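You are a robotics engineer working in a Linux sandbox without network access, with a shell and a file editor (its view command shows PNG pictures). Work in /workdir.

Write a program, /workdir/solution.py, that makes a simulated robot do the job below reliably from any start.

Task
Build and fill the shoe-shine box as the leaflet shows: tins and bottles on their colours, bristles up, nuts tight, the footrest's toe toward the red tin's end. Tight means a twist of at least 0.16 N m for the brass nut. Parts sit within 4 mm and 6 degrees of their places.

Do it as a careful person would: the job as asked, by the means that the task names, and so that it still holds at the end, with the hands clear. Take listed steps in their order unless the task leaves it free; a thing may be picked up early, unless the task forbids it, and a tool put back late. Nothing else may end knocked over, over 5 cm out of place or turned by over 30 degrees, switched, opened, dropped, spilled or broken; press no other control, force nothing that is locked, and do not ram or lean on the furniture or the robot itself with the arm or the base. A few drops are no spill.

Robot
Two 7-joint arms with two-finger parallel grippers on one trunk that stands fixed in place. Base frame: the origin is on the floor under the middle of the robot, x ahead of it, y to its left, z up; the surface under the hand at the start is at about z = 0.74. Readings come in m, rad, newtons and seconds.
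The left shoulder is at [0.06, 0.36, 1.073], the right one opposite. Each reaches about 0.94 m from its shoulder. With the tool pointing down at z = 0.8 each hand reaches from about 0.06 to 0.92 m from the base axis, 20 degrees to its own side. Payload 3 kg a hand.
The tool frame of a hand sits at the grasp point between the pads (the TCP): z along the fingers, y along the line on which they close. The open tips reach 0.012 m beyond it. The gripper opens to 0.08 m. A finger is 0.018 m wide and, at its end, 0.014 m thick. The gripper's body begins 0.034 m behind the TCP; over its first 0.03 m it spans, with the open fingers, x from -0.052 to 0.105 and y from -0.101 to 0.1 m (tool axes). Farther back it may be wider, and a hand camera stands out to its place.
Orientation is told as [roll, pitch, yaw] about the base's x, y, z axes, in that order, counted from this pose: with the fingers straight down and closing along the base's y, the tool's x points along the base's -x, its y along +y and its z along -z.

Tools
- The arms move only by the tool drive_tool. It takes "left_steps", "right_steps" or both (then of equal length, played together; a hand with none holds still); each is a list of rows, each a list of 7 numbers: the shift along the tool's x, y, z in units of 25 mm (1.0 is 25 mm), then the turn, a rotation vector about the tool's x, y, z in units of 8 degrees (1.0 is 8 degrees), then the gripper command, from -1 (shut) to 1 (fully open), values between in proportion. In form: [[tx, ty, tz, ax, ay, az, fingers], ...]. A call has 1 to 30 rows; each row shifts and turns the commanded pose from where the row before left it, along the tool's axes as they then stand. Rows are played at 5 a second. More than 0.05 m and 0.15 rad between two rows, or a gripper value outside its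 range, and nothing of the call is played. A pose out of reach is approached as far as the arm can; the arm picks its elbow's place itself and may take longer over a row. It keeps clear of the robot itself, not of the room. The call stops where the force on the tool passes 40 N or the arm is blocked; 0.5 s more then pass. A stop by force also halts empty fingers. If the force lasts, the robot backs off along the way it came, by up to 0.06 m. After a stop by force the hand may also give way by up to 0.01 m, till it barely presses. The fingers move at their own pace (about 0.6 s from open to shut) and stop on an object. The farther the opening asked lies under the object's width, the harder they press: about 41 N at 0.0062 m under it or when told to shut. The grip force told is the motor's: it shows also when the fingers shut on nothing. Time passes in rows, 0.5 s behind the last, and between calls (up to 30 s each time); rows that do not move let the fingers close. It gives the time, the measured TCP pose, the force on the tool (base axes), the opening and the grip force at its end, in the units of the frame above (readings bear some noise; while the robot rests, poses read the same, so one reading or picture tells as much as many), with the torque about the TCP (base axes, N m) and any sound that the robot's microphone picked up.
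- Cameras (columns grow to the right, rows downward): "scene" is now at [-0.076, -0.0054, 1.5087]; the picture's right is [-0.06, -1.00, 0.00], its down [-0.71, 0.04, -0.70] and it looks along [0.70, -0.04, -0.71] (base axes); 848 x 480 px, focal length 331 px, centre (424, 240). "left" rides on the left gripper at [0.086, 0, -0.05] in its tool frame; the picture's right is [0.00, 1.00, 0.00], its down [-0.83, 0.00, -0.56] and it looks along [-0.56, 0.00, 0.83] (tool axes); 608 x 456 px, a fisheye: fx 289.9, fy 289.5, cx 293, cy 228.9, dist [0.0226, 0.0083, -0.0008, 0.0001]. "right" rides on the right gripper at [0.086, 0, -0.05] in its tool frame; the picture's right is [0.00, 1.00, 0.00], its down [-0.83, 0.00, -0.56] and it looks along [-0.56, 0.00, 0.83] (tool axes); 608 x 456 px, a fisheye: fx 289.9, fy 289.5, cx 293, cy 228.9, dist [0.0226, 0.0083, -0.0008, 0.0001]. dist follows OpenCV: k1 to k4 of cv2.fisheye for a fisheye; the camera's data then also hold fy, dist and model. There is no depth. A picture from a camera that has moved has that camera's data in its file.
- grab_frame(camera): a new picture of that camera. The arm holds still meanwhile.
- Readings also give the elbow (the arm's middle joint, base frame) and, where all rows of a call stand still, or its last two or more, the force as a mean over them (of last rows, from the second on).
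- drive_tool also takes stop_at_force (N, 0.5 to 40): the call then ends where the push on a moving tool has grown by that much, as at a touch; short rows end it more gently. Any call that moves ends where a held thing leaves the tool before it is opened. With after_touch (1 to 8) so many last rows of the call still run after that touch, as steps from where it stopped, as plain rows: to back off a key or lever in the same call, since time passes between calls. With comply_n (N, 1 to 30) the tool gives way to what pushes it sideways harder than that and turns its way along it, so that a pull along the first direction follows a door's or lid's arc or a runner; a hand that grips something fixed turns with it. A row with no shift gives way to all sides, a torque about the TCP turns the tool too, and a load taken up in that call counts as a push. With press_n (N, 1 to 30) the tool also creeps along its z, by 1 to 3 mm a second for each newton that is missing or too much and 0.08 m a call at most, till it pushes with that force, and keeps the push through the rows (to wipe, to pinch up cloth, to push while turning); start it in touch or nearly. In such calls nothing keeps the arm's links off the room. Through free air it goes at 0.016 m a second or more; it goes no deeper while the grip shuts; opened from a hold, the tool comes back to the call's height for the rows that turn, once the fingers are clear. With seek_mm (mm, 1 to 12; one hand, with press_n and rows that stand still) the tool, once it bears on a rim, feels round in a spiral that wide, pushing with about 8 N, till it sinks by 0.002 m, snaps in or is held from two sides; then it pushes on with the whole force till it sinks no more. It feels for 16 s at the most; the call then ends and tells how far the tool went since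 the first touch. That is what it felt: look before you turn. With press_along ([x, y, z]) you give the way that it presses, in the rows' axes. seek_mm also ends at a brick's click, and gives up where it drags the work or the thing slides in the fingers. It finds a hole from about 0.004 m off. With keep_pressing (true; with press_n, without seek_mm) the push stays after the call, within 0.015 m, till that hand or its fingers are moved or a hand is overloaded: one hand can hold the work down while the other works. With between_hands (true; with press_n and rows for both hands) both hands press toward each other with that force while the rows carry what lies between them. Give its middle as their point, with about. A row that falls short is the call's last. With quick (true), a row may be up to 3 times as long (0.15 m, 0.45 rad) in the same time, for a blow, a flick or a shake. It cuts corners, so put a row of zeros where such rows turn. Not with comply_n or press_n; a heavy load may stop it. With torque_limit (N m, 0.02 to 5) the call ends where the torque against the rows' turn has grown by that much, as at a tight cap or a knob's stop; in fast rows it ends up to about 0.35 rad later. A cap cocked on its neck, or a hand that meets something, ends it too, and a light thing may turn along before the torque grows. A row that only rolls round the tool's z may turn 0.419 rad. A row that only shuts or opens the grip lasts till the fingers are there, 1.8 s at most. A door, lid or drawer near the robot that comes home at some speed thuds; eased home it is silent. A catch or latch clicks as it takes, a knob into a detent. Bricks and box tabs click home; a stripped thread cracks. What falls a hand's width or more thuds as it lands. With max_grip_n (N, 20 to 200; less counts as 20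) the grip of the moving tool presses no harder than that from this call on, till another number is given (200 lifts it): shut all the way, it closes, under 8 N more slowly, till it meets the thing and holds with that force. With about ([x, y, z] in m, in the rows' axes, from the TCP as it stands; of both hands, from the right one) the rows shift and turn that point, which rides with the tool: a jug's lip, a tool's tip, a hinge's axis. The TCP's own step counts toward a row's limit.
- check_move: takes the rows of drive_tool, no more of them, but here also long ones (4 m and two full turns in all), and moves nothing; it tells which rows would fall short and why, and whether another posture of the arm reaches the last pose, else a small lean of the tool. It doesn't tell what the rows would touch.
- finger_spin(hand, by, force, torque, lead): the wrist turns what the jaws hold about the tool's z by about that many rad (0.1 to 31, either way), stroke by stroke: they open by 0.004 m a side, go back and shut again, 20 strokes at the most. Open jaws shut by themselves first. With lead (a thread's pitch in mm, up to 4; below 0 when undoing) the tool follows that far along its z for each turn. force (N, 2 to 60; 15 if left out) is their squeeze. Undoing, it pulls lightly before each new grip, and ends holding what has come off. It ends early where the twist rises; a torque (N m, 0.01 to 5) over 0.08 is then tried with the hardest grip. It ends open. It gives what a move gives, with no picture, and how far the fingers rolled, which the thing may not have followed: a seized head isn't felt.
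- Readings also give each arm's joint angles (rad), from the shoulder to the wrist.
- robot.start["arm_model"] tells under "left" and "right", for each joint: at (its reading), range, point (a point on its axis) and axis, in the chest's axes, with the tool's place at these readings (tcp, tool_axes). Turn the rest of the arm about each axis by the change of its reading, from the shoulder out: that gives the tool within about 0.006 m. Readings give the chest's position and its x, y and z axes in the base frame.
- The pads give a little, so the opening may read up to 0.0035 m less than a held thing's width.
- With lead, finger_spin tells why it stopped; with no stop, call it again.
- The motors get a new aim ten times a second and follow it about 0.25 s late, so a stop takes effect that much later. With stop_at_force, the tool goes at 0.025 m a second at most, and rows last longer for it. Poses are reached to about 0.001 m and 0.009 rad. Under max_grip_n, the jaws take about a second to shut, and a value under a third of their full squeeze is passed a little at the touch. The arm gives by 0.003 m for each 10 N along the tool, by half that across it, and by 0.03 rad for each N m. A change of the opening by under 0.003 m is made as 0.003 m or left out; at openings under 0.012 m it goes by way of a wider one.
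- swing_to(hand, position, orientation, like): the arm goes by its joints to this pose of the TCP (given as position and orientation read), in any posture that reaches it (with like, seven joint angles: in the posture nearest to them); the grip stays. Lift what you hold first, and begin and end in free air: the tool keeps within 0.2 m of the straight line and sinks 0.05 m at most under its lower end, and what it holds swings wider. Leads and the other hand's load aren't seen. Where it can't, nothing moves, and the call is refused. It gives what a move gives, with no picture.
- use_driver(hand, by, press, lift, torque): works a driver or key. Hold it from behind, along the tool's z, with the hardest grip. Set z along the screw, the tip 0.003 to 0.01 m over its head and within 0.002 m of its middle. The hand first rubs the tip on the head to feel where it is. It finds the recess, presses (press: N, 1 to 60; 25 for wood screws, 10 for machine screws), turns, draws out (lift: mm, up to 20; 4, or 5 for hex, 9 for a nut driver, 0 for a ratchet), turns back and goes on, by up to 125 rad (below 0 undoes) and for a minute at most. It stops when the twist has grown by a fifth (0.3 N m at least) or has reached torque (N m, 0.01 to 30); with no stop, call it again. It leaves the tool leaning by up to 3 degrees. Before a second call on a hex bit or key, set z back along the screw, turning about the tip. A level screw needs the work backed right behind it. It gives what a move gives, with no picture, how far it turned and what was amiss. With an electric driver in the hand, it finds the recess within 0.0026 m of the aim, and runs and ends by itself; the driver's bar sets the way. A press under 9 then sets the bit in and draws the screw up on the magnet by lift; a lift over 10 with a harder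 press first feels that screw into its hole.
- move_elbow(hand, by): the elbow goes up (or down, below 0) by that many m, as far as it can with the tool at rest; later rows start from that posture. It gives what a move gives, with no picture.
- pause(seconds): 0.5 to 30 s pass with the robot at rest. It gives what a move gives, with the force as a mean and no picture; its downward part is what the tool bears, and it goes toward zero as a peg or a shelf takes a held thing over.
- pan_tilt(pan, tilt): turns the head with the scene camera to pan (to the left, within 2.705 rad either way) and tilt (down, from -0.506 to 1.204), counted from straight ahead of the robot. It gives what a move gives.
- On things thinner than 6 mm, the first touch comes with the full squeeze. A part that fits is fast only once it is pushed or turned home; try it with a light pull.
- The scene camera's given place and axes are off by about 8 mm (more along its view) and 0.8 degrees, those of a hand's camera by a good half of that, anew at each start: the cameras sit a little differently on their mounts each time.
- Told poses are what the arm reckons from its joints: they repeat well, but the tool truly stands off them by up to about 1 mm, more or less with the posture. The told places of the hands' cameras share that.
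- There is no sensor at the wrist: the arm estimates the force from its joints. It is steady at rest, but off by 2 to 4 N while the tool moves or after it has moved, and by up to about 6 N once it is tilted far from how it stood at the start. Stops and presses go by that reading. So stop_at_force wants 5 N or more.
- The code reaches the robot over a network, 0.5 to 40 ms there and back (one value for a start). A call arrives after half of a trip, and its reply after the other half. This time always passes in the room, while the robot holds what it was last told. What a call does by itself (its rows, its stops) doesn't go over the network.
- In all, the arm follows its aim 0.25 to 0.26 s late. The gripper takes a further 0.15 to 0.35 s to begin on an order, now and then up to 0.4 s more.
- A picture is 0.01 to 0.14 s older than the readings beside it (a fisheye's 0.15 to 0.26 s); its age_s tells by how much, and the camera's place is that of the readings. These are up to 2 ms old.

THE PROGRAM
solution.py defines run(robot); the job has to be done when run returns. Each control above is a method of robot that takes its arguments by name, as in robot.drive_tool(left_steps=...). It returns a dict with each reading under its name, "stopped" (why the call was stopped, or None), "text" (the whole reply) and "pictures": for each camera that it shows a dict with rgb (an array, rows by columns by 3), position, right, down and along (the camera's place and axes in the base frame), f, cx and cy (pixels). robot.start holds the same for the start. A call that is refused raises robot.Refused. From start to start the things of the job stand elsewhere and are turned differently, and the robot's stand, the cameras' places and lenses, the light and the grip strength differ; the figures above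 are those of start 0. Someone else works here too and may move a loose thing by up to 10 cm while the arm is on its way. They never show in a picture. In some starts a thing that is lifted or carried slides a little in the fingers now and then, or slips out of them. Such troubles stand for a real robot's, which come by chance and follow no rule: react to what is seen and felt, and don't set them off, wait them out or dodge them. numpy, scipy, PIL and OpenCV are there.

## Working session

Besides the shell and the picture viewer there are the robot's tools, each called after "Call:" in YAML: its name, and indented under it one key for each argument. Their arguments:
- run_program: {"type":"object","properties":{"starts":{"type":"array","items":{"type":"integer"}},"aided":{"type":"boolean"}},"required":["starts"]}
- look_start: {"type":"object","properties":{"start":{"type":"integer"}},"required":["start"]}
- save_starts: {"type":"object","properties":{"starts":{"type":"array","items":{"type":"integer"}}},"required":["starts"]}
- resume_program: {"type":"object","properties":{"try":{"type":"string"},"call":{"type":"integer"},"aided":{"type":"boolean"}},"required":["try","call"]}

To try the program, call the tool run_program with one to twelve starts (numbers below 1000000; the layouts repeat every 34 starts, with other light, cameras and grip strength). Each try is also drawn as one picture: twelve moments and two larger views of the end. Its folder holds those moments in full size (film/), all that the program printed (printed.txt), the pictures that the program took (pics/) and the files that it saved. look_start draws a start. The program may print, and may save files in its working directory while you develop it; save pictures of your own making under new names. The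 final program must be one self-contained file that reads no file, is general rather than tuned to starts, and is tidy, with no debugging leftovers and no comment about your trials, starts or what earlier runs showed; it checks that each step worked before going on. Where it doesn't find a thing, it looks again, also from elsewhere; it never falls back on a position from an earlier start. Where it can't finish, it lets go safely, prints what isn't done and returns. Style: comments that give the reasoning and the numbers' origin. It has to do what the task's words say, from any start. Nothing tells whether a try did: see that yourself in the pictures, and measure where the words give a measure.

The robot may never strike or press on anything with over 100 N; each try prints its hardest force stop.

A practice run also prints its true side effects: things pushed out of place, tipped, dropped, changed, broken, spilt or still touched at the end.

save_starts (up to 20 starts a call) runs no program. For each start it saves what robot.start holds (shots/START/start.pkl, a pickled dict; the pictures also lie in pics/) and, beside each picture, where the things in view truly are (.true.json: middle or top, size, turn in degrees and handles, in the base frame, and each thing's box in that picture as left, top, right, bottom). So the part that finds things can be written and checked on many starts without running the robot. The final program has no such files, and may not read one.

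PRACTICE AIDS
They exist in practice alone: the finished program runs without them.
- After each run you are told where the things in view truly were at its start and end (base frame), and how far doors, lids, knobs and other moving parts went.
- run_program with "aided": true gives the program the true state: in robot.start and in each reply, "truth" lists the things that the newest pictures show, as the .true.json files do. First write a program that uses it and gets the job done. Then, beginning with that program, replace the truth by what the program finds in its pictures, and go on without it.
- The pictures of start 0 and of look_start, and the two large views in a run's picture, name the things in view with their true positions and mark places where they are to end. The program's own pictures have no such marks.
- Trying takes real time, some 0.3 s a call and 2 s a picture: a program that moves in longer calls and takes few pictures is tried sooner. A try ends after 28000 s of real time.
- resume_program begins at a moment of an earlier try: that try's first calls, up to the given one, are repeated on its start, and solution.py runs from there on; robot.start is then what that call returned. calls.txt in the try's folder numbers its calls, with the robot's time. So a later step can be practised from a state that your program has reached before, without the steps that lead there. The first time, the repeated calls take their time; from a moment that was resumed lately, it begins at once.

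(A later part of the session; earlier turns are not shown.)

View /workdir/runs/014_start61/film.png

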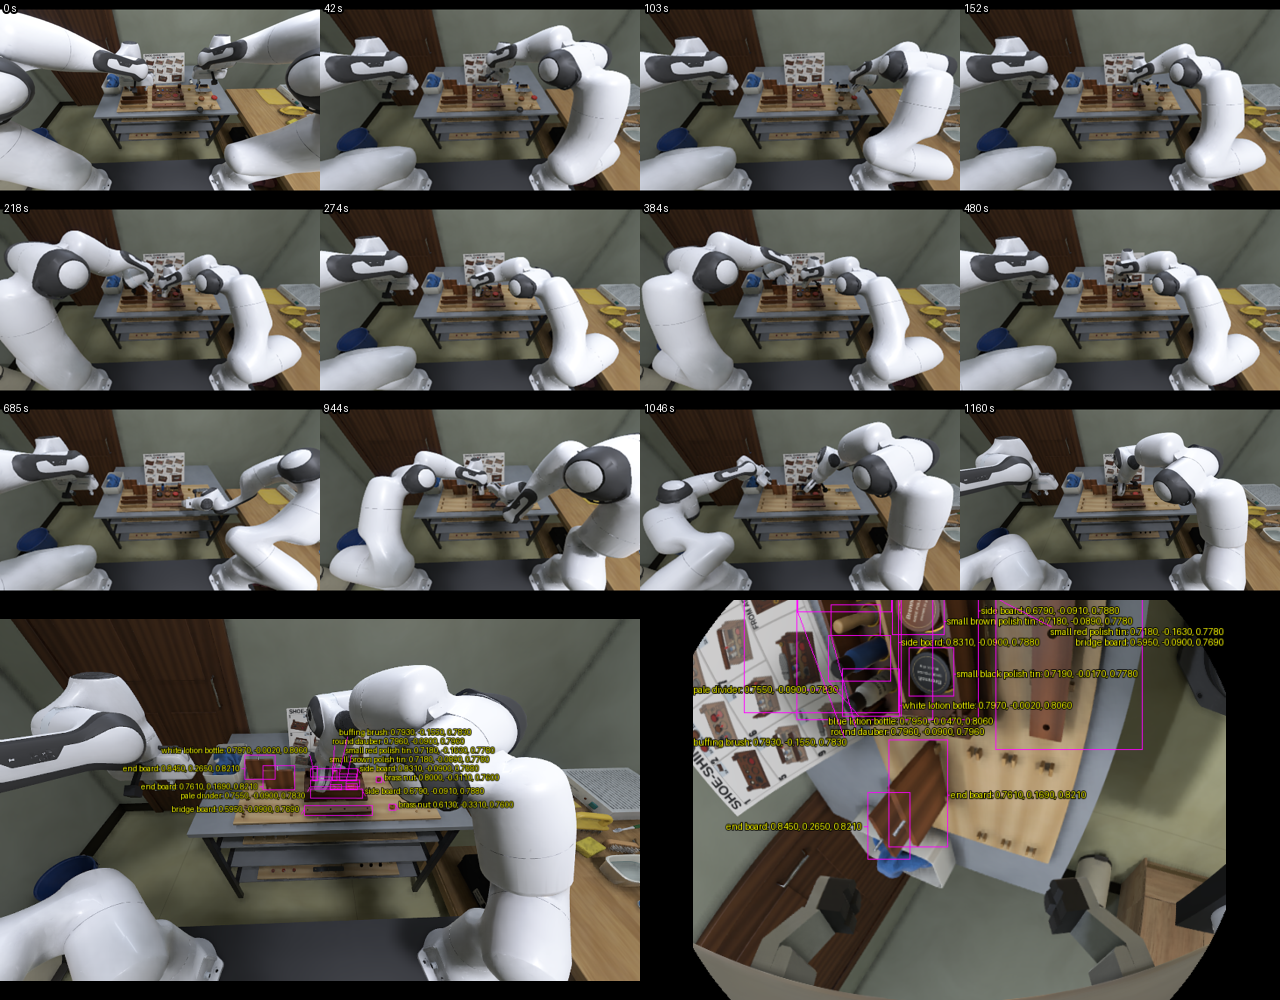

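```bash
cd /workdir; ls; ls dev dev/src; wc -l dev/src/*; cat dev/build.sh; cat dev/lg.sh
```

```text
__pycache__
dev
pics
runs
shots
solution.py
start0
dev:
b0.pkl
b1.pkl
build.sh
cal.pkl
cal0.py
cal_old.pkl
cols.pkl
d0.npy
e1.py
e2.py
e3.py
e4.py
e5.py
e6.py
explib.py
lay.py
lg.sh
lib.py
m1.py
m2.py
s_007_start12.pkl
s_007_start6.pkl
s_009_start0.pkl
s_009_start10.pkl
s_009_start17.pkl
s_009_start18.pkl
s_009_start23.pkl
s_009_start24.pkl
s_009_start25.pkl
s_009_start7.pkl
s_010_start16.pkl
s_010_start2.pkl
s_010_start22.pkl
s_010_start30.pkl
s_010_start33.pkl
s_010_start9.pkl
src
src_013
t1.py
t10.py
t11.py
t12.py
t13.py
t14.py
t15.py
t16.py
t17.py
t18.py
t19.py
t2.py
t20.py
t21.py
t22.py
t23.py
t24.py
t25.py
t26.py
t27.py
t28.py
t3.py
t4.py
t5.py
t6.py
t7.py
t8.py
t9.py
up.py
ups.py
vis0.py
x1.py
x2.py
x3.py

dev/src:
00_head.py
10_geom.py
20_shapes.py
30_vision.py
35_base.py
40_world.py
45_find.py
47_scene.py
50_arm.py
60_plan.py
65_places.py
70_job.py
     9 dev/src/00_head.py
   223 dev/src/10_geom.py
   109 dev/src/20_shapes.py
   203 dev/src/30_vision.py
    66 dev/src/35_base.py
    94 dev/src/40_world.py
   136 dev/src/45_find.py
   208 dev/src/47_scene.py
   173 dev/src/50_arm.py
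   288 dev/src/60_plan.py
    86 dev/src/65_places.py
   405 dev/src/70_job.py
  2000 total
#!/bin/bash
# build.sh [extra files appended]
cd /workdir/dev
python3 - "$@" <<'PY'
import sys,glob
parts=[open(f).read().strip('\n') for f in sorted(glob.glob('src/[0-8]*.py'))+sys.argv[1:]]
open('/workdir/solution.py','w').write('\n\n\n'.join(parts)+'\n')
PY
python3 -m py_compile /workdir/solution.py; wc -l /workdir/solution.py
#!/bin/bash
# lg.sh run from to
awk -v a=${2:-0} -v b=${3:-99999} '$2>=a && $2<=b' /workdir/runs/$1/log.txt | sed -e "s/(\(right\|left\) hand): the force on the tool changed.*got\"//; s/, \"\(left\|right\) joints allow[^]]*\]//; s/{'stop_at_force': \([0-9]*\)} {'stopped': \"stopped in/F\1/; s/{'hand.*'force': 20}//; s/{'press_n[^}]*}/SEEK/; s/the twist at the wrist rose to the torque asked for/TWIST/; s/; the commanded pose is now the measured one//g; s/, 'stopped in row[^}]*}/}/; s/  */ /g; s/\[ /[/g" | cut -c1-${W:-170}
```

```bash
cd /workdir/dev; cat src/50_arm.py; cat x3.py
```

```text
# ---------------------------------------------------------------------------
# The arms. Outside this class every pose is in the box's axes. Each arm has
# its own pose of the box, which takes up that arm's errors of about 1 mm.
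# ---------------------------------------------------------------------------

DOWN = np.diag([-1.0, 1.0, -1.0, 1.0])   # the tool at orientation [0, 0, 0]
FULL_OPENING = 80 * MM
STRETCH = 0.713      # shoulder to wrist; the straight arm has 0.719 m
TWIST = 156 * DEG    # the last joint goes 164 degrees either way from its middle
BALLS = np.array([0.07, 0.115, 0.09, 0.1, 0.11, 0.12, 0.13])   # radii round the fingers, the hand at any twist, the forearm


class Trouble(Exception):
    """A step did not go as planned. The job looks again and tries anew."""


class Arm:
    def __init__(self, robot, side):
        self.robot, self.side, self.sign = robot, side, 1 if side == 'left' else -1
        self.reading = robot.start
        self.box = np.eye(4)
        self.mount, self.gain = np.eye(4), 1.0
        self.told_aim = self.told
        self.opening = FULL_OPENING
        self.load = self.hold = None   # the thing in the fingers, and its pose in the tool's axes

    def read(self, name):
        return self.reading[f'{self.side}_{name}']

    @property
    def told(self):
        return frame(self.read('position'), Rotation.from_euler('xyz', self.read('orientation')).as_rotvec()) @ DOWN

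    @property
    def pose(self):
        return inverse(self.box) @ self.told

    @property
    def aim(self):
        return inverse(self.box) @ self.told_aim

    @property
    def gap(self):
        return self.read('finger_gap')

    @property
    def shoulder(self):
        return carry(inverse(self.box), (0.06, 0.36 * self.sign, 1.073))

    @property
    def park(self):
        """High on the arm's own side, out of the other arm's way and of the head camera's view."""
        return inverse(self.box) @ shift(0.42, 0.42 * self.sign, 1.08) @ DOWN

    @property
    def is_parked(self):
        return apart(self.pose, self.park)[0] < 20 * MM

    def posture(self, poses):
        """For tool poses: the distance from shoulder to wrist, and the turn of the last joint.

        By the arm's model the wrist lies 0.207 m behind the TCP and 0.088 m beside the tool's axis,
        on the shoulder's side. The turn is 0 with the camera toward the shoulder; the joint's range
        has its middle at 45 degrees toward the other arm.
        """
        x, z = poses[..., :3, 0], poses[..., :3, 2]
        out = poses[..., :3, 3] - 0.207 * z - self.shoulder
        along = np.sum(out * z, -1)
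        side = out - along[..., None] * z
        twist = np.arctan2(np.sum(np.cross(side, x) * z, -1), -np.sum(side * x, -1))
        middle = -45 * DEG * self.sign
        return np.hypot(along, np.linalg.norm(side, axis=-1) - 0.088), middle + wrapped(twist - middle)

    def effort(self, poses):
        """How awkward tool poses are for this arm; infinite where it cannot take them."""
        stretch, twist = self.posture(poses)
        off_middle = abs(twist + 45 * DEG * self.sign)
        lean = np.arccos(np.clip(-poses[..., 2, 2], -1, 1))
        effort = (np.maximum(stretch - 0.67, 0) / 0.03) ** 2 + (off_middle / (150 * DEG)) ** 4 + (lean / (50 * DEG)) ** 2
        return np.where((stretch < STRETCH) & (off_middle < TWIST) & (lean < 62 * DEG), effort, np.inf)

    def balls(self, poses):
        """For tool poses, the middles of BALLS. The elbow is taken to stand over the middle between shoulder and wrist."""
        tcp, z = poses[..., :3, 3], poses[..., :3, 2]
        wrist = tcp - 0.207 * z
        forearm = (self.shoulder - wrist) / 2 + 0.2 * UP
        return np.stack([tcp - 0.01 * z, tcp - 0.08 * z] + [wrist + share * forearm for share in np.linspace(0, 1, 5)], -2)

    def room(self, poses, other, other_poses):
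        """For each tool pose, the least distance to the other arm at any of its poses."""
        gaps = np.linalg.norm(self.balls(poses)[:, None, :, None] - other.balls(other_poses)[:, None], axis=-1)
        return (gaps - BALLS - BALLS[:, None]).min((1, 2, 3))

    def within_reach(self, pose):
        """The pose, drawn toward the shoulder as far as needed."""
        for _ in range(4):
            excess = self.posture(pose)[0] - STRETCH
            if excess > 0:
                pose = frame(unit((self.shoulder - pose[:3, 3]) * (1, 1, 0)) * (excess + 0.2 * MM)) @ pose
        return pose

    def row(self, a, b):
        step = inverse(a) @ b
        fingers = np.clip(2 * self.opening / FULL_OPENING - 1, -1, 1)
        return [float(v) for v in (*step[:3, 3] / (25 * MM), *rotation_vector(step) / (8 * DEG), fingers)]

    def call(self, tool, **arguments):
        try:
            self.reading = getattr(self.robot, tool)(**arguments)
        except self.robot.Refused as refusal:
            raise Trouble(f'{tool} was refused: {refusal}') from refusal
        if self.load:
            self.load.pose = self.pose @ self.hold
        return self.reading

    def drive(self, poses, step=35 * MM, swing=7.5 * DEG, **options):
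        """Goes through the poses in rows no longer than step and swing. Returns why it stopped, or None."""
        path = [self.told_aim]
        for goal in poses:
            goal = self.box @ goal
            distance, angle = apart(path[-1], goal)
            count = max(1, int(np.ceil(max(distance / step, angle / swing) - 1e-6)))
            path += [between(path[-1], goal, (k + 1) / count) for k in range(count)]
        rows = [self.row(a, b) for a, b in zip(path, path[1:])]
        for part in np.array_split(np.arange(len(rows)), int(np.ceil(len(rows) / 30))):
            stopped = self.call('drive_tool', **{f'{self.side}_steps': [rows[k] for k in part]}, **options)['stopped']
            # The robot counts rows on from its own aim, not from where the tool stands. That aim is
            # the path's end as long as the arm followed; otherwise the tool's place is the best guess.
            self.told_aim = path[part[-1] + 1]
            distance, angle = apart(self.told, self.told_aim)
            if stopped or distance > 5 * MM or angle > 2 * DEG:
                self.told_aim = self.told
            if stopped:
                return stopped
        return None

    def move(self, poses, **options):
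        """A move through free air, which has to arrive."""
        stopped = self.drive(poses, **options)
        if stopped:
            raise Trouble(f'the {self.side} arm was stopped: {stopped}')

    def settle(self, goal, within=0.35 * MM):
        """Brings the tool to a pose more exactly than a plain move does. Returns whether it got near.

        The arm leaves out changes under about 1 mm or half a degree, so it is led off by 3 mm and
        1.5 degrees and comes back in one row, until it lands well.
        """
        for attempt in range(7):
            self.told_aim = between(self.told_aim, self.told, 1 / (1 + attempt) if attempt < 2 else 0.35)
            self.move([nudged(goal, [3 * MM] * 3, [1.5 * DEG] * 3)] * 3 + [goal])
            miss = self.pose @ inverse(goal)
            if (np.linalg.norm(self.pose[:2, 3] - goal[:2, 3]) < within
                    and np.linalg.norm(rotation_vector(miss)) < within / 0.1):
                break
        return apart(self.pose, goal)[0] < 3 * MM

    def grip(self, opening):
        self.opening = float(np.clip(opening, 0, FULL_OPENING))
        self.drive([self.aim] * 2)

    def back_off(self):
        """Draws the open fingers off a thing, slowly as long as they are beside it."""
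        self.move([self.aim @ shift(z=-25 * MM)], step=8 * MM)
        self.move([self.aim @ shift(z=-35 * MM)])

    def look(self):
        # The picture is up to 0.26 s older than the readings, so the arm has to have stood for that long.
        self.call('pause', seconds=0.5)
        picture = self.robot.grab_frame(camera=self.side)['pictures'][self.side]
        view = View(picture, self.mount, [(hand_shape(round(self.gap / MM)), self.told)], self.gain)
        view.rebase(self.box)
        return view
import pickle,time,traceback
np.set_printoptions(suppress=True,precision=1,linewidth=200)
NAMES={'small black polish tin':'black tin','small brown polish tin':'brown tin','small red polish tin':'red tin','white lotion bottle':'white bottle','blue lotion bottle':'blue bottle','round dauber':'dauber','buffing brush':'brush','bridge board':'bridge','cast footrest':'footrest','brass nut':'nut','pale divider':'divider','side board':'side board','end board':'end board'}
MAXT,MAXTROUBLE=2400,7
class Enough(BaseException): pass
D=dict(trouble=0,depth=0,t=0,n=0,calls=0,truth=None,job=None,tag='')
def log(*a):
    with open('log.txt','a') as f: print('%4d %6.1f'%(D['calls'],D['t']),' '*D['depth'],*a,file=f)
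def ps(T): return '-' if T is None else '%s t%.1f y%.1f'%(T[:3,3]*1000,tilt(T)/DEG,heading(T[:2,0])/DEG)
def brief(a):
    if isinstance(a,Thing): return a.kind
    if isinstance(a,Place): return 'P:'+a.kind
    if isinstance(a,Arm): return a.side
    if isinstance(a,Leg): return '%s c%.1f g%s l%.0f %s'%(a.arm.side,a.cost,a.grasp.pose[:3,3]*1000,np.arctan2(-a.grasp.pose[0,2],-a.grasp.pose[2,2])/DEG,'place' if a.place else 'via '+ps(a.goal))
    if isinstance(a,np.ndarray): return ps(a) if a.shape==(4,4) else str(a*1000)
    if isinstance(a,list): return '[%s]'%','.join(brief(b) for b in a) if a and not isinstance(a[0],View) else ''
    if isinstance(a,float): return '%.4f'%a
    return '' if isinstance(a,Grasp) else str(a)
def wrap(cls,name,ret=False):
    f=getattr(cls,name)
    def g(self,*a,**k):
        log(name,*[brief(b) for b in a]); D['trouble']+=name in('recover','hunt'); D['depth']+=1; D['tag']=name
        try: r=f(self,*a,**k)
        except Trouble as e: log('TROUBLE',name,str(e)[:300]); raise
        finally: D['depth']-=1
        if ret: log(' ->',brief(r))
        return r
    setattr(cls,name,g)
for n in 'review hunt carry set_down spin tighten recover'.split(): wrap(Job,n)
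for n in 'lower'.split(): wrap(Job,n,True)
def terr(th):
    j=D['job']
    if not D['truth'] or th.pose is None or 'B' not in D: return ''
    c=[(carry(inverse(D['B']),t['centre']),t) for t in D['truth'] if NAMES.get(t['name'])==th.kind]
    if not c: return 'unseen'
    q,t=min(c,key=lambda e:np.linalg.norm(e[0]-th.centre)); return 'err%s T%s Y%s'%((th.centre-q)*1000,t.get('tilt'),t.get('yaw'))
class Spy:
    def __init__(s,r): s.r=r; s.start=r.start; s.Refused=r.Refused
    def __getattr__(s,name):
        def g(**k):
            r=getattr(s.r,name)(**k); D['calls']+=1; D['t']=r.get('time',D['t'])
            if D['t']>MAXT or D['trouble']>MAXTROUBLE: raise Enough()
            if name=='grab_frame' and r.get('truth'):
                D['truth']=r['truth']; c=[t for t in r['truth'] if t['name']=='bridge board']
                if c and 'B' not in D: D['B']=shift(c[0]['centre'][0]+.16,c[0]['centre'][1],.766)
            if r.get('stopped') or r.get('heard') or name=='finger_spin' or 'seek_mm' in k:
                h='left' if 'left_steps' in k or k.get('hand')=='left' else 'right'
                log('  *',name,{a:b for a,b in k.items() if not a.endswith('steps')},{a:b for a,b in r.items() if not a.startswith(('left_','right_','chest','truth','pictures','text','head','time'))},r.get(h+'_wrist_force'),r.get(h+'_finger_gap'))
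            return r
        return g
_look=Arm.look
def look(a):
    v=_look(a); D['n']+=1; sc=D['job'].scene
    ok,jpg=cv2.imencode('.png',v.rgb.astype(np.uint8))
    pickle.dump(dict(view={k:w for k,w in v.__dict__.items() if k not in('smooth','slopes','in_front','rgb')}|dict(mount=v.mount.copy()),png=jpg,tool=a.pose,gap=a.gap,things=[(t.kind,t.pose,bool(t.place)) for t in sc.things],base=sc.base.pose,leaflet=sc.leaflet.pose,hold=a.hold if a.load else None,load=a.load and sc.things.index(a.load),truth=D['truth'],B=D.get('B'),box=a.box),open('v_%03d.pkl'%D['n'],'wb'))
    log('look',D['n'],a.side,'gap %.1f'%(a.gap*1000),'q7 %.0f'%(a.read('joint angles')[6]/DEG),'miss %.1f %.1f'%(apart(a.pose,a.aim)[0]*1000,apart(a.pose,a.aim)[1]/DEG)); return v
Arm.look=look
_refit=Scene.refit
def refit(s,th,views,wide=False):
    old=th.pose; r=_refit(s,th,views,wide)
    log('refit',th.kind,'P' if th.place else '','None' if r is None else '%.2f d%s a%.1f'%(r,(th.centre-carry(old,th.shape.centre))*1000,apart(old,th.pose)[1]/DEG),terr(th) if r else ''); return r
Scene.refit=refit
_track=Scene.base_in
def track(s,views):
    r=_track(s,views); log('base',*(['-'] if r is None else [r[:3,3]*1000,rotation_vector(r)/DEG*10])); return r
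Scene.base_in=track
_search=Scene.search
def search(s,things,views,region):
    t0=time.time(); _search(s,things,views,region)
    for t in things: log('found',t.kind,ps(t.pose),'' if t.pose is None else '%.2f'%likeness(views,t.shape,t.pose,s.others(t))[0],terr(t))
    if things: log('search took %.0f'%(time.time()-t0),'leaflet',ps(s.leaflet.pose))
Scene.search=search
_hold=Scene.fit_held
def hold(s,th,tool,views):
    P=th.pose; e=terr(th); r=_hold(s,th,tool,views); d=inverse(tool)@th.pose@inverse(P)@tool
    log('hold',th.kind,'%d %.2f'%(len(views),r),d[:3,3]*1000,rotation_vector(d)/DEG,'before',e.split('T')[0],'after',terr(th)); return r
Scene.fit_held=hold
_side=side_route
def side_route(h,a,sc):
    t0=time.time(); w=_side(h,a,sc); log('side','%.1fs'%(time.time()-t0),w and ps(w[-1])); return w
_cal=Job.calibrate_arm
def cal(j,a,g):
    r=_cal(j,a,g); log('calibrated',a.side,a.box[:3,3]*1000,a.mount[:3,3]*1000,a.gain*100); return r
Job.calibrate_arm=cal
_init=Job.__init__
def init(j,robot):
    D['job']=j; _init(j,Spy(robot))
Job.__init__=init
_run=run
def run(robot):
    try: _run(robot)
    except Enough: log('ENOUGH'); print('cut short')
    except Exception: log(traceback.format_exc()); raise
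    sc=D['job'].scene; log('END',[(p.kind,p.tries) for p in sc.places if p.tries>1],[p.kind for p in sc.places if not p.is_done(sc)])
```

```bash
cd /workdir/dev; cat src/00_head.py src/10_geom.py src/20_shapes.py
```

```text
import functools
import itertools

import cv2
import numpy as np
from scipy.ndimage import maximum_filter
from scipy.optimize import least_squares
from scipy.spatial import cKDTree
from scipy.spatial.transform import Rotation
# ---------------------------------------------------------------------------
# Poses are 4 x 4 matrices, lengths are metres unless they say mm.
# ---------------------------------------------------------------------------

MM = 0.001
DEG = np.pi / 180
UP = np.array([0.0, 0.0, 1.0])


def frame(position=(0, 0, 0), turn=(0, 0, 0)):
    """A pose from a position and a rotation vector."""
    T = np.eye(4)
    T[:3, :3] = cv2.Rodrigues(np.array(turn, float))[0]
    T[:3, 3] = position
    return T


def shift(x=0.0, y=0.0, z=0.0):
    return frame((x, y, z))


def turn(x=0.0, y=0.0, z=0.0):
    return frame(turn=(x, y, z))


def inverse(T):
    out = np.eye(4)
    out[:3, :3] = T[:3, :3].T
    out[:3, 3] = -T[:3, 3] @ T[:3, :3]
    return out


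def carry(T, points):
    return np.asarray(points) @ T[:3, :3].T + T[:3, 3]


def rotation_vector(T):
    return Rotation.from_matrix(T[:3, :3]).as_rotvec()


def nudged(T, move=(0, 0, 0), spin=(0, 0, 0), about=None):
    """T turned about a point (its own origin if none) and moved, both in the outer axes."""
    about = T[:3, 3] if about is None else np.asarray(about)
    return frame(about + move, spin) @ frame(-about) @ T


def between(A, B, share):
    """The pose that lies this share of the way from A to B."""
    return nudged(A, share * (B[:3, 3] - A[:3, 3]), share * rotation_vector(B @ inverse(A)))


def apart(A, B):
    """Distance and angle between two poses."""
    return np.linalg.norm(A[:3, 3] - B[:3, 3]), np.linalg.norm(rotation_vector(A @ inverse(B)))


def unit(v):
    return v / (np.linalg.norm(v, axis=-1, keepdims=True) + 1e-12)


def heading(v):
    return np.arctan2(v[1], v[0])


def tilt(T):
    """Angle between a thing's z axis and the vertical."""
    return np.arccos(np.clip(T[2, 2], -1, 1))


def wrapped(angle):
    return (angle + np.pi) % (2 * np.pi) - np.pi


# ---------------------------------------------------------------------------
# Shapes: every thing is a few convex solids. The same shape serves to find
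# the thing in pictures, to tell what it hides and to keep the hands off it.
# ---------------------------------------------------------------------------

EDGE_STEP = 3 * MM   # spacing of the points on edges, about 6 px in a close picture
SKIN_STEP = 5 * MM   # spacing of the points on faces, well under a finger's thickness


def spread(a, b, step):
    """Evenly spaced points between a and b, without the ends."""
    n = max(1, int(round(np.linalg.norm(b - a) / step)))
    return a + (b - a) * ((np.arange(n) + 0.5) / n)[:, None]


class Solid:
    """A convex body between two level outlines (mm, anticlockwise).

    rims tells whether the lower and the upper outline show as edges; they do not where the solid
    merges into another of the same colour. A solid that is not hiding only adds its edges: a
    painted disc, a hole's mouth or a low ring.
    """

    def __init__(self, low, high, z0, z1, colour=None, rims=(True, True), hiding=True):
        n = len(low)
        low = np.c_[low, np.full(n, z0)] * MM
        high = np.c_[high, np.full(n, z1)] * MM
        after = np.roll(np.arange(n), -1)
        sides = unit(np.cross(low[after] - low, high - low + UP * 1e-9))
        self.normals = np.vstack([sides, -UP, UP])
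        self.offsets = np.r_[np.sum(sides * low, 1), -z0 * MM, z1 * MM]
        self.corners = np.vstack([low, high])
        self.colour, self.hiding = colour, hiding

        lines = [(high[i], high[after[i]], i, n + 1, rims[1]) for i in range(n)]
        if z1 > z0:
            lines += [(low[i], low[after[i]], i, n, rims[0]) for i in range(n)]
            lines += [(low[i], high[i], (i - 1) % n, i, sides[i - 1] @ sides[i] < 0.75) for i in range(n)]
        # One row for each edge point: place, direction, the normals of its two faces, crease or not.
        self.edges = np.array([[*point, *unit(b - a), *self.normals[f if z1 > z0 else g], *self.normals[g], crease]
                               for a, b, f, g, crease in lines for point in spread(a, b, EDGE_STEP)])

        # One row for each skin point: place, normal.
        skin = []
        stride = max(1, int(SKIN_STEP / np.linalg.norm(low[after] - low, axis=1).max()))
        for i in range(0, n, stride):
            m = max(1, int(round(np.linalg.norm(low[after[i]] - low[i]) / SKIN_STEP)))
            for share in (np.arange(m) + 0.5) / m:
                ends = [ring[i] + share * (ring[after[i]] - ring[i]) for ring in (low, high)]
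                skin += [[*point, *sides[i]] for point in spread(*ends, SKIN_STEP)]
        for ring, normal in ((low, -UP), (high, UP)):
            (x0, y0, z), (x1, y1, _) = ring.min(0), ring.max(0)
            grid = np.array([[x, y, z] for x in spread(np.r_[x0], np.r_[x1], SKIN_STEP)[:, 0]
                             for y in spread(np.r_[y0], np.r_[y1], SKIN_STEP)[:, 0]])
            inside = (grid @ sides.T <= self.offsets[:n]).all(1)
            skin += [[*point, *normal] for point in grid[inside]]
        self.skin = np.array(skin)

    def depth(self, points):
        """How far the points lie inside (negative outside), by the nearest face."""
        return (self.offsets - points @ self.normals.T).min(-1)

    def hides(self, points, eye, grow):
        """Which of the points the solid, grown by so much, hides from the eye."""
        near = points @ self.normals.T - self.offsets - grow
        far = self.normals @ eye - self.offsets - grow
        with np.errstate(divide='ignore', invalid='ignore'):
            crossing = near / (near - far)
        enter = np.where(near > 0, np.where(far > 0, np.inf, crossing), 0).max(1)
        leave = np.where((near <= 0) & (far > 0), crossing, 1).min(1)
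        return enter < leave


def circle(radius, x=0.0, y=0.0):
    n = int(np.clip(4 * round(radius / 2), 16, 48))
    angles = np.arange(n) * 2 * np.pi / n
    # The polygon is given the circle's mean radius.
    return np.c_[np.cos(angles), np.sin(angles)] * radius * (1 + (np.pi / n) ** 2 / 3) + (x, y)


def oblong(x0, x1, y0, y1):
    (x0, x1), (y0, y1) = sorted((x0, x1)), sorted((y0, y1))
    return np.array([[x0, y0], [x1, y0], [x1, y1], [x0, y1]], float)


def block(x0, x1, y0, y1, z0, z1, colour=None, **more):
    outline = oblong(x0, x1, y0, y1)
    return Solid(outline, outline, z0, z1, colour, **more)


def rod(radius, z0, z1, colour=None, x=0.0, y=0.0, top=None, **more):
    outline = circle(radius, x, y)
    return Solid(outline, (outline - (x, y)) * (top or radius) / radius + (x, y), z0, z1, colour, **more)


def disc(radius, z, x=0.0, y=0.0, colour=None):
    return rod(radius, z, z, colour, x, y, hiding=False)


class Shape:
    def __init__(self, *solids):
        self.solids = solids
        self.bodies = [s for s in solids if s.hiding]
        self.edges = np.vstack([s.edges for s in solids])
        self.corners = np.vstack([s.corners for s in solids])
        self.low, self.high = self.corners.min(0), self.corners.max(0)
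        self.centre = (self.low + self.high) / 2
        self.radius = np.linalg.norm(self.corners - self.centre, axis=1).max()
        skin = np.vstack([s.skin for s in solids])
        colours = np.concatenate([[s.colour or ''] * len(s.skin) for s in solids])
        outside = self.depth(skin[:, :3] + 0.3 * MM * skin[:, 3:]) < 0
        self.skin, self.colours = skin[outside], colours[outside]
        self.points = np.vstack([self.skin[:, :3], self.corners])

    def depth(self, points):
        return np.max([s.depth(points) for s in self.bodies] + [np.full(points.shape[:-1], -1.0)], 0)

    def hides(self, points, eye, grow):
        hidden = np.zeros(len(points), bool)
        sight = points - eye
        for solid in self.bodies:
            # Only lines of sight that pass the solid's bounding ball need the full test.
            centre = solid.corners.mean(0)
            reach = np.linalg.norm(solid.corners - centre, axis=1).max() + 2 * abs(grow)
            share = np.clip(sight @ (centre - eye) / np.sum(sight * sight, 1), 0, 1)
            close = ~hidden & (np.linalg.norm(eye + share[:, None] * sight - centre, axis=1) < reach)
            if close.any():
                hidden[close] = solid.hides(points[close], eye, grow)
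        return hidden

    def outline(self, eye):
        """The edge points that the eye sees: places, directions, and which lie on a silhouette."""
        e = self.edges
        sight = unit(eye - e[:, :3])
        one, other = np.sum(e[:, 6:9] * sight, 1), np.sum(e[:, 9:12] * sight, 1)
        silhouette = (one > 0) != (other > 0)
        chosen = np.flatnonzero(silhouette | ((e[:, 12] > 0) & (one > 0) & (other > 0)))
        # Where a solid merges into the next, a line of sight just past its rim meets that one: no edge shows.
        aside = unit(np.cross(e[chosen, 3:6], sight[chosen]))
        aside *= np.sign(np.sum(aside * (e[chosen, 6:9] + e[chosen, 9:12]), 1))[:, None]
        chosen = chosen[(e[chosen, 12] > 0) | (self.depth(e[chosen, :3] + 0.3 * MM * aside - 1.5 * MM * sight[chosen]) < 0)]
        chosen = chosen[~self.hides(e[chosen, :3] + 0.6 * MM * sight[chosen], eye, -0.1 * MM)]
        return e[chosen, :3], e[chosen, 3:6], silhouette[chosen]

    def faces(self, eye):
        """The skin points that the eye sees squarely enough, and their colours."""
        sight = unit(eye - self.skin[:, :3])
        chosen = np.flatnonzero((np.sum(self.skin[:, 3:] * sight, 1) > 0.3) & (self.colours != ''))
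        chosen = chosen[~self.hides(self.skin[chosen, :3] + 0.6 * MM * sight[chosen], eye, -0.1 * MM)]
        return self.skin[chosen, :3], self.colours[chosen]
# ---------------------------------------------------------------------------
# The kit. All sizes are in mm and were measured in close pictures of the parts.
# A part's origin is the middle of the face that it stands on in the box.
# ---------------------------------------------------------------------------


def tin(colour):
    return Shape(rod(25, 0, 12, 'metal'), rod(25.75, 12, 21.5, colour))


def bottle(colour):
    return Shape(rod(13.8, 0, 52.5, colour), rod(13.8, 52.5, 60.5, colour, top=9.5, rims=(False, False)),
                 rod(10.8, 60.5, 76.7, 'black'))


def plank(length, thickness, height, colour, *more):
    return Shape(block(-length / 2, length / 2, -thickness / 2, thickness / 2, 0, height, colour), *more)


STUD_Y, STUD_TOP, END_HEIGHT, BRIDGE_HEIGHT, PEG_X, PEG_LENGTH = 128, 138, 110, 14, 30, 12
SOLE = np.array([(77.4, 7.7), (72.4, 16), (62.6, 19.1), (30.9, 26), (22, 25.8), (-70, 18.6), (-74, 11.8)])
SOLE = np.vstack([SOLE, SOLE[::-1] * (1, -1)])

SHAPES = {
    'black tin': tin('black'), 'brown tin': tin('brown'), 'red tin': tin('red'),
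    'blue bottle': bottle('blue'), 'white bottle': bottle('white'),
    'dauber': Shape(rod(10.8, 0, 8.5, 'felt'), rod(11, 8.5, 12.2, 'beech', rims=(True, False)),
                    rod(11, 12.2, 22.8, 'beech', top=7.2, rims=(False, False)),
                    rod(7.2, 22.8, 56.4, 'beech', top=7.8, rims=(False, True))),
    'brush': Shape(block(-41, 41, -13.6, 13.6, 0, 13.5, 'beech', rims=(True, False)),
                   Solid(oblong(-36.4, 36.4, -10.7, 10.7), oblong(-37.2, 37.2, -11.3, 11.3), 13.5, 32.4, 'black')),
    'nut': Shape(rod(8.4, 0, 5.5, 'brass'), rod(12.95, 5.5, 16, 'brass'), disc(2.8, 16)),
    'divider': plank(232.7, 5.7, 31, 'beech'),
    'side board': plank(229.3, 5.7, 42, 'walnut'),
    'end board': plank(132, 11.7, END_HEIGHT, 'walnut', rod(2.8, END_HEIGHT, STUD_TOP, 'steel')),
    'bridge': plank(286, 36, BRIDGE_HEIGHT, 'walnut', *[disc(radius, BRIDGE_HEIGHT, end * x) for end in (-1, 1)
                                                         for radius, x in ((3.4, STUD_Y), (4.1, PEG_X))]),
    # The toe points along x. The pegs reach below the origin, into the bridge.
    'footrest': Shape(rod(3.6, -PEG_LENGTH, 0, 'steel', PEG_X), rod(3.6, -PEG_LENGTH, 0, 'steel', -PEG_X),
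                      block(-37.2, 37.2, -7.5, 7.5, 0, 18.4, 'steel'), Solid(SOLE, SOLE, 18.4, 25.4, 'steel'),
                      block(-35.3, -30.8, -19.2, 19.2, 25.4, 33.4, 'steel')),
}

# The box's axes: origin in the middle of the base's top, y along the box, the tins' row at -x.
SEATS = {'black tin': (-37, 73), 'brown tin': (-37, 0), 'red tin': (-37, -73),
         'white bottle': (41, 88), 'blue bottle': (41, 42), 'dauber': (41, -1), 'brush': (37, -66.5)}
RING_HEIGHT, FRAME_HEIGHT, FORK_HEIGHT, POST_HEIGHT = 6.3, 7, 16, 42


def base_shape():
    solids = [block(-92.4, 92.4, -144.2, 144.2, -14, 0, 'walnut')]
    for name, paint, colour in (('black tin', 23, 'black'), ('brown tin', 23, 'brown'), ('red tin', 23, 'red'),
                                ('white bottle', 11, 'white'), ('blue bottle', 11, 'blue'), ('dauber', 8, 'felt')):
        x, y = SEATS[name]
        solids += [rod(paint + 7.4, 0, RING_HEIGHT, None, x, y, hiding=False), disc(paint + 5, RING_HEIGHT, x, y),
                   disc(paint, 0.6, x, y, colour)]
    x, y = SEATS['brush']
    for end in (-1, 1):
        solids += [block(x - 18, x + 18, y + end * 42.7, y + end * 45.3, 0, FRAME_HEIGHT),
                   block(-7.4, 7.4, end * 117.6, end * 120.8, 0, FORK_HEIGHT)]
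        for side in (-1, 1):
            solids += [block(x + side * 15.4, x + side * 18, y + end * 14.3, y + end * 42.7, 0, FRAME_HEIGHT),
                       block(side * 3.8, side * 7.4, end * 105.2, end * 117.6, 0, FORK_HEIGHT)]
            # A corner post, and the cheeks of its slots for a side board and an end board.
            solids += [block(side * x0, side * x1, end * y0, end * y1, 0, POST_HEIGHT) for x0, x1, y0, y1 in
                       ((67.1, 84.9, 117, 138.9), (67.1, 72.6, 109.1, 117), (79.4, 84.9, 109.1, 117),
                        (59.1, 67.1, 117, 121.4), (59.1, 67.1, 134.5, 138.9))]
    return Shape(*solids)


BASE = base_shape()

# Each material from shade over plain light to glare, as a camera gives it once its colours are
# scaled so that the work board reads BOARD_COLOUR. Shade is warm, as its light comes off the board.
BOARD_COLOUR = np.array([185, 150, 105])
COLOURS = {
    'black': [(30, 24, 18), (41, 31, 19), (56, 52, 47), (80, 73, 69), (112, 107, 100)],
    'brown': [(102, 66, 43), (129, 73, 38), (149, 96, 68), (180, 140, 118), (235, 212, 200)],
    'red': [(150, 35, 28), (150, 55, 44), (174, 68, 62), (196, 120, 107), (240, 190, 185)],
    'blue': [(43, 47, 55), (43, 53, 72), (50, 72, 112), (80, 103, 145), (119, 101, 77)],
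    'white': [(94, 78, 55), (125, 108, 84), (164, 151, 131), (225, 220, 210)],
    'felt': [(75, 58, 36), (92, 84, 68), (130, 120, 102), (175, 165, 148)],
    'beech': [(70, 50, 28), (95, 66, 34), (130, 94, 54), (198, 154, 98), (205, 168, 120)],
    'walnut': [(50, 30, 17), (75, 43, 22), (110, 66, 42), (143, 92, 65), (160, 122, 102)],
    'brass': [(116, 75, 19), (150, 110, 35), (200, 160, 45), (184, 145, 69), (235, 220, 120)],
    'steel': [(87, 83, 79), (135, 124, 108), (147, 143, 137), (215, 212, 208)],
    'metal': [(78, 60, 37), (108, 84, 54), (90, 86, 80), (170, 165, 158)],
    'board': [(126, 99, 68), (160, 130, 92), (188, 151, 104), (204, 168, 121)],
    'table': [(114, 111, 105), (157, 155, 150), (175, 173, 168)],
}


def hand_blocks(opening):
    """The hand as blocks in the tool's axes (x0, x1, y0, y1, z0, z1), from the robot's description and pictures of it."""
    g = opening / 2 / MM
    finger = [(-9, 9, g, g + 14, -8, 12), (-10, 10, g + 2, g + 20, -18, -5), (-10.5, 10.5, g + 6, g + 26, -34, -14)]
    return np.array(finger + [(x0, x1, -y1, -y0, z0, z1) for x0, x1, y0, y1, z0, z1 in finger] + [
        (-22, 22, -101, 101, -105, -34),     # body
        (-52, -22, -17, 17, -82, -42),       # plug
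        (66, 107, -19, 19, -82, -43),        # camera
        (22, 82, -19, 19, -100, -66),        # its strut
        (-46, 95, -46, 46, -165, -105),      # last link with its nose
        (-50, 50, -50, 50, -260, -165)])     # wrist


@functools.cache
def hand_shape(millimetres, whole=False):
    """The hand at an opening: all of it, or the part that its own camera sees."""
    return Shape(*[block(*sides) for sides in hand_blocks(millimetres * MM)[:None if whole else 7]])
```

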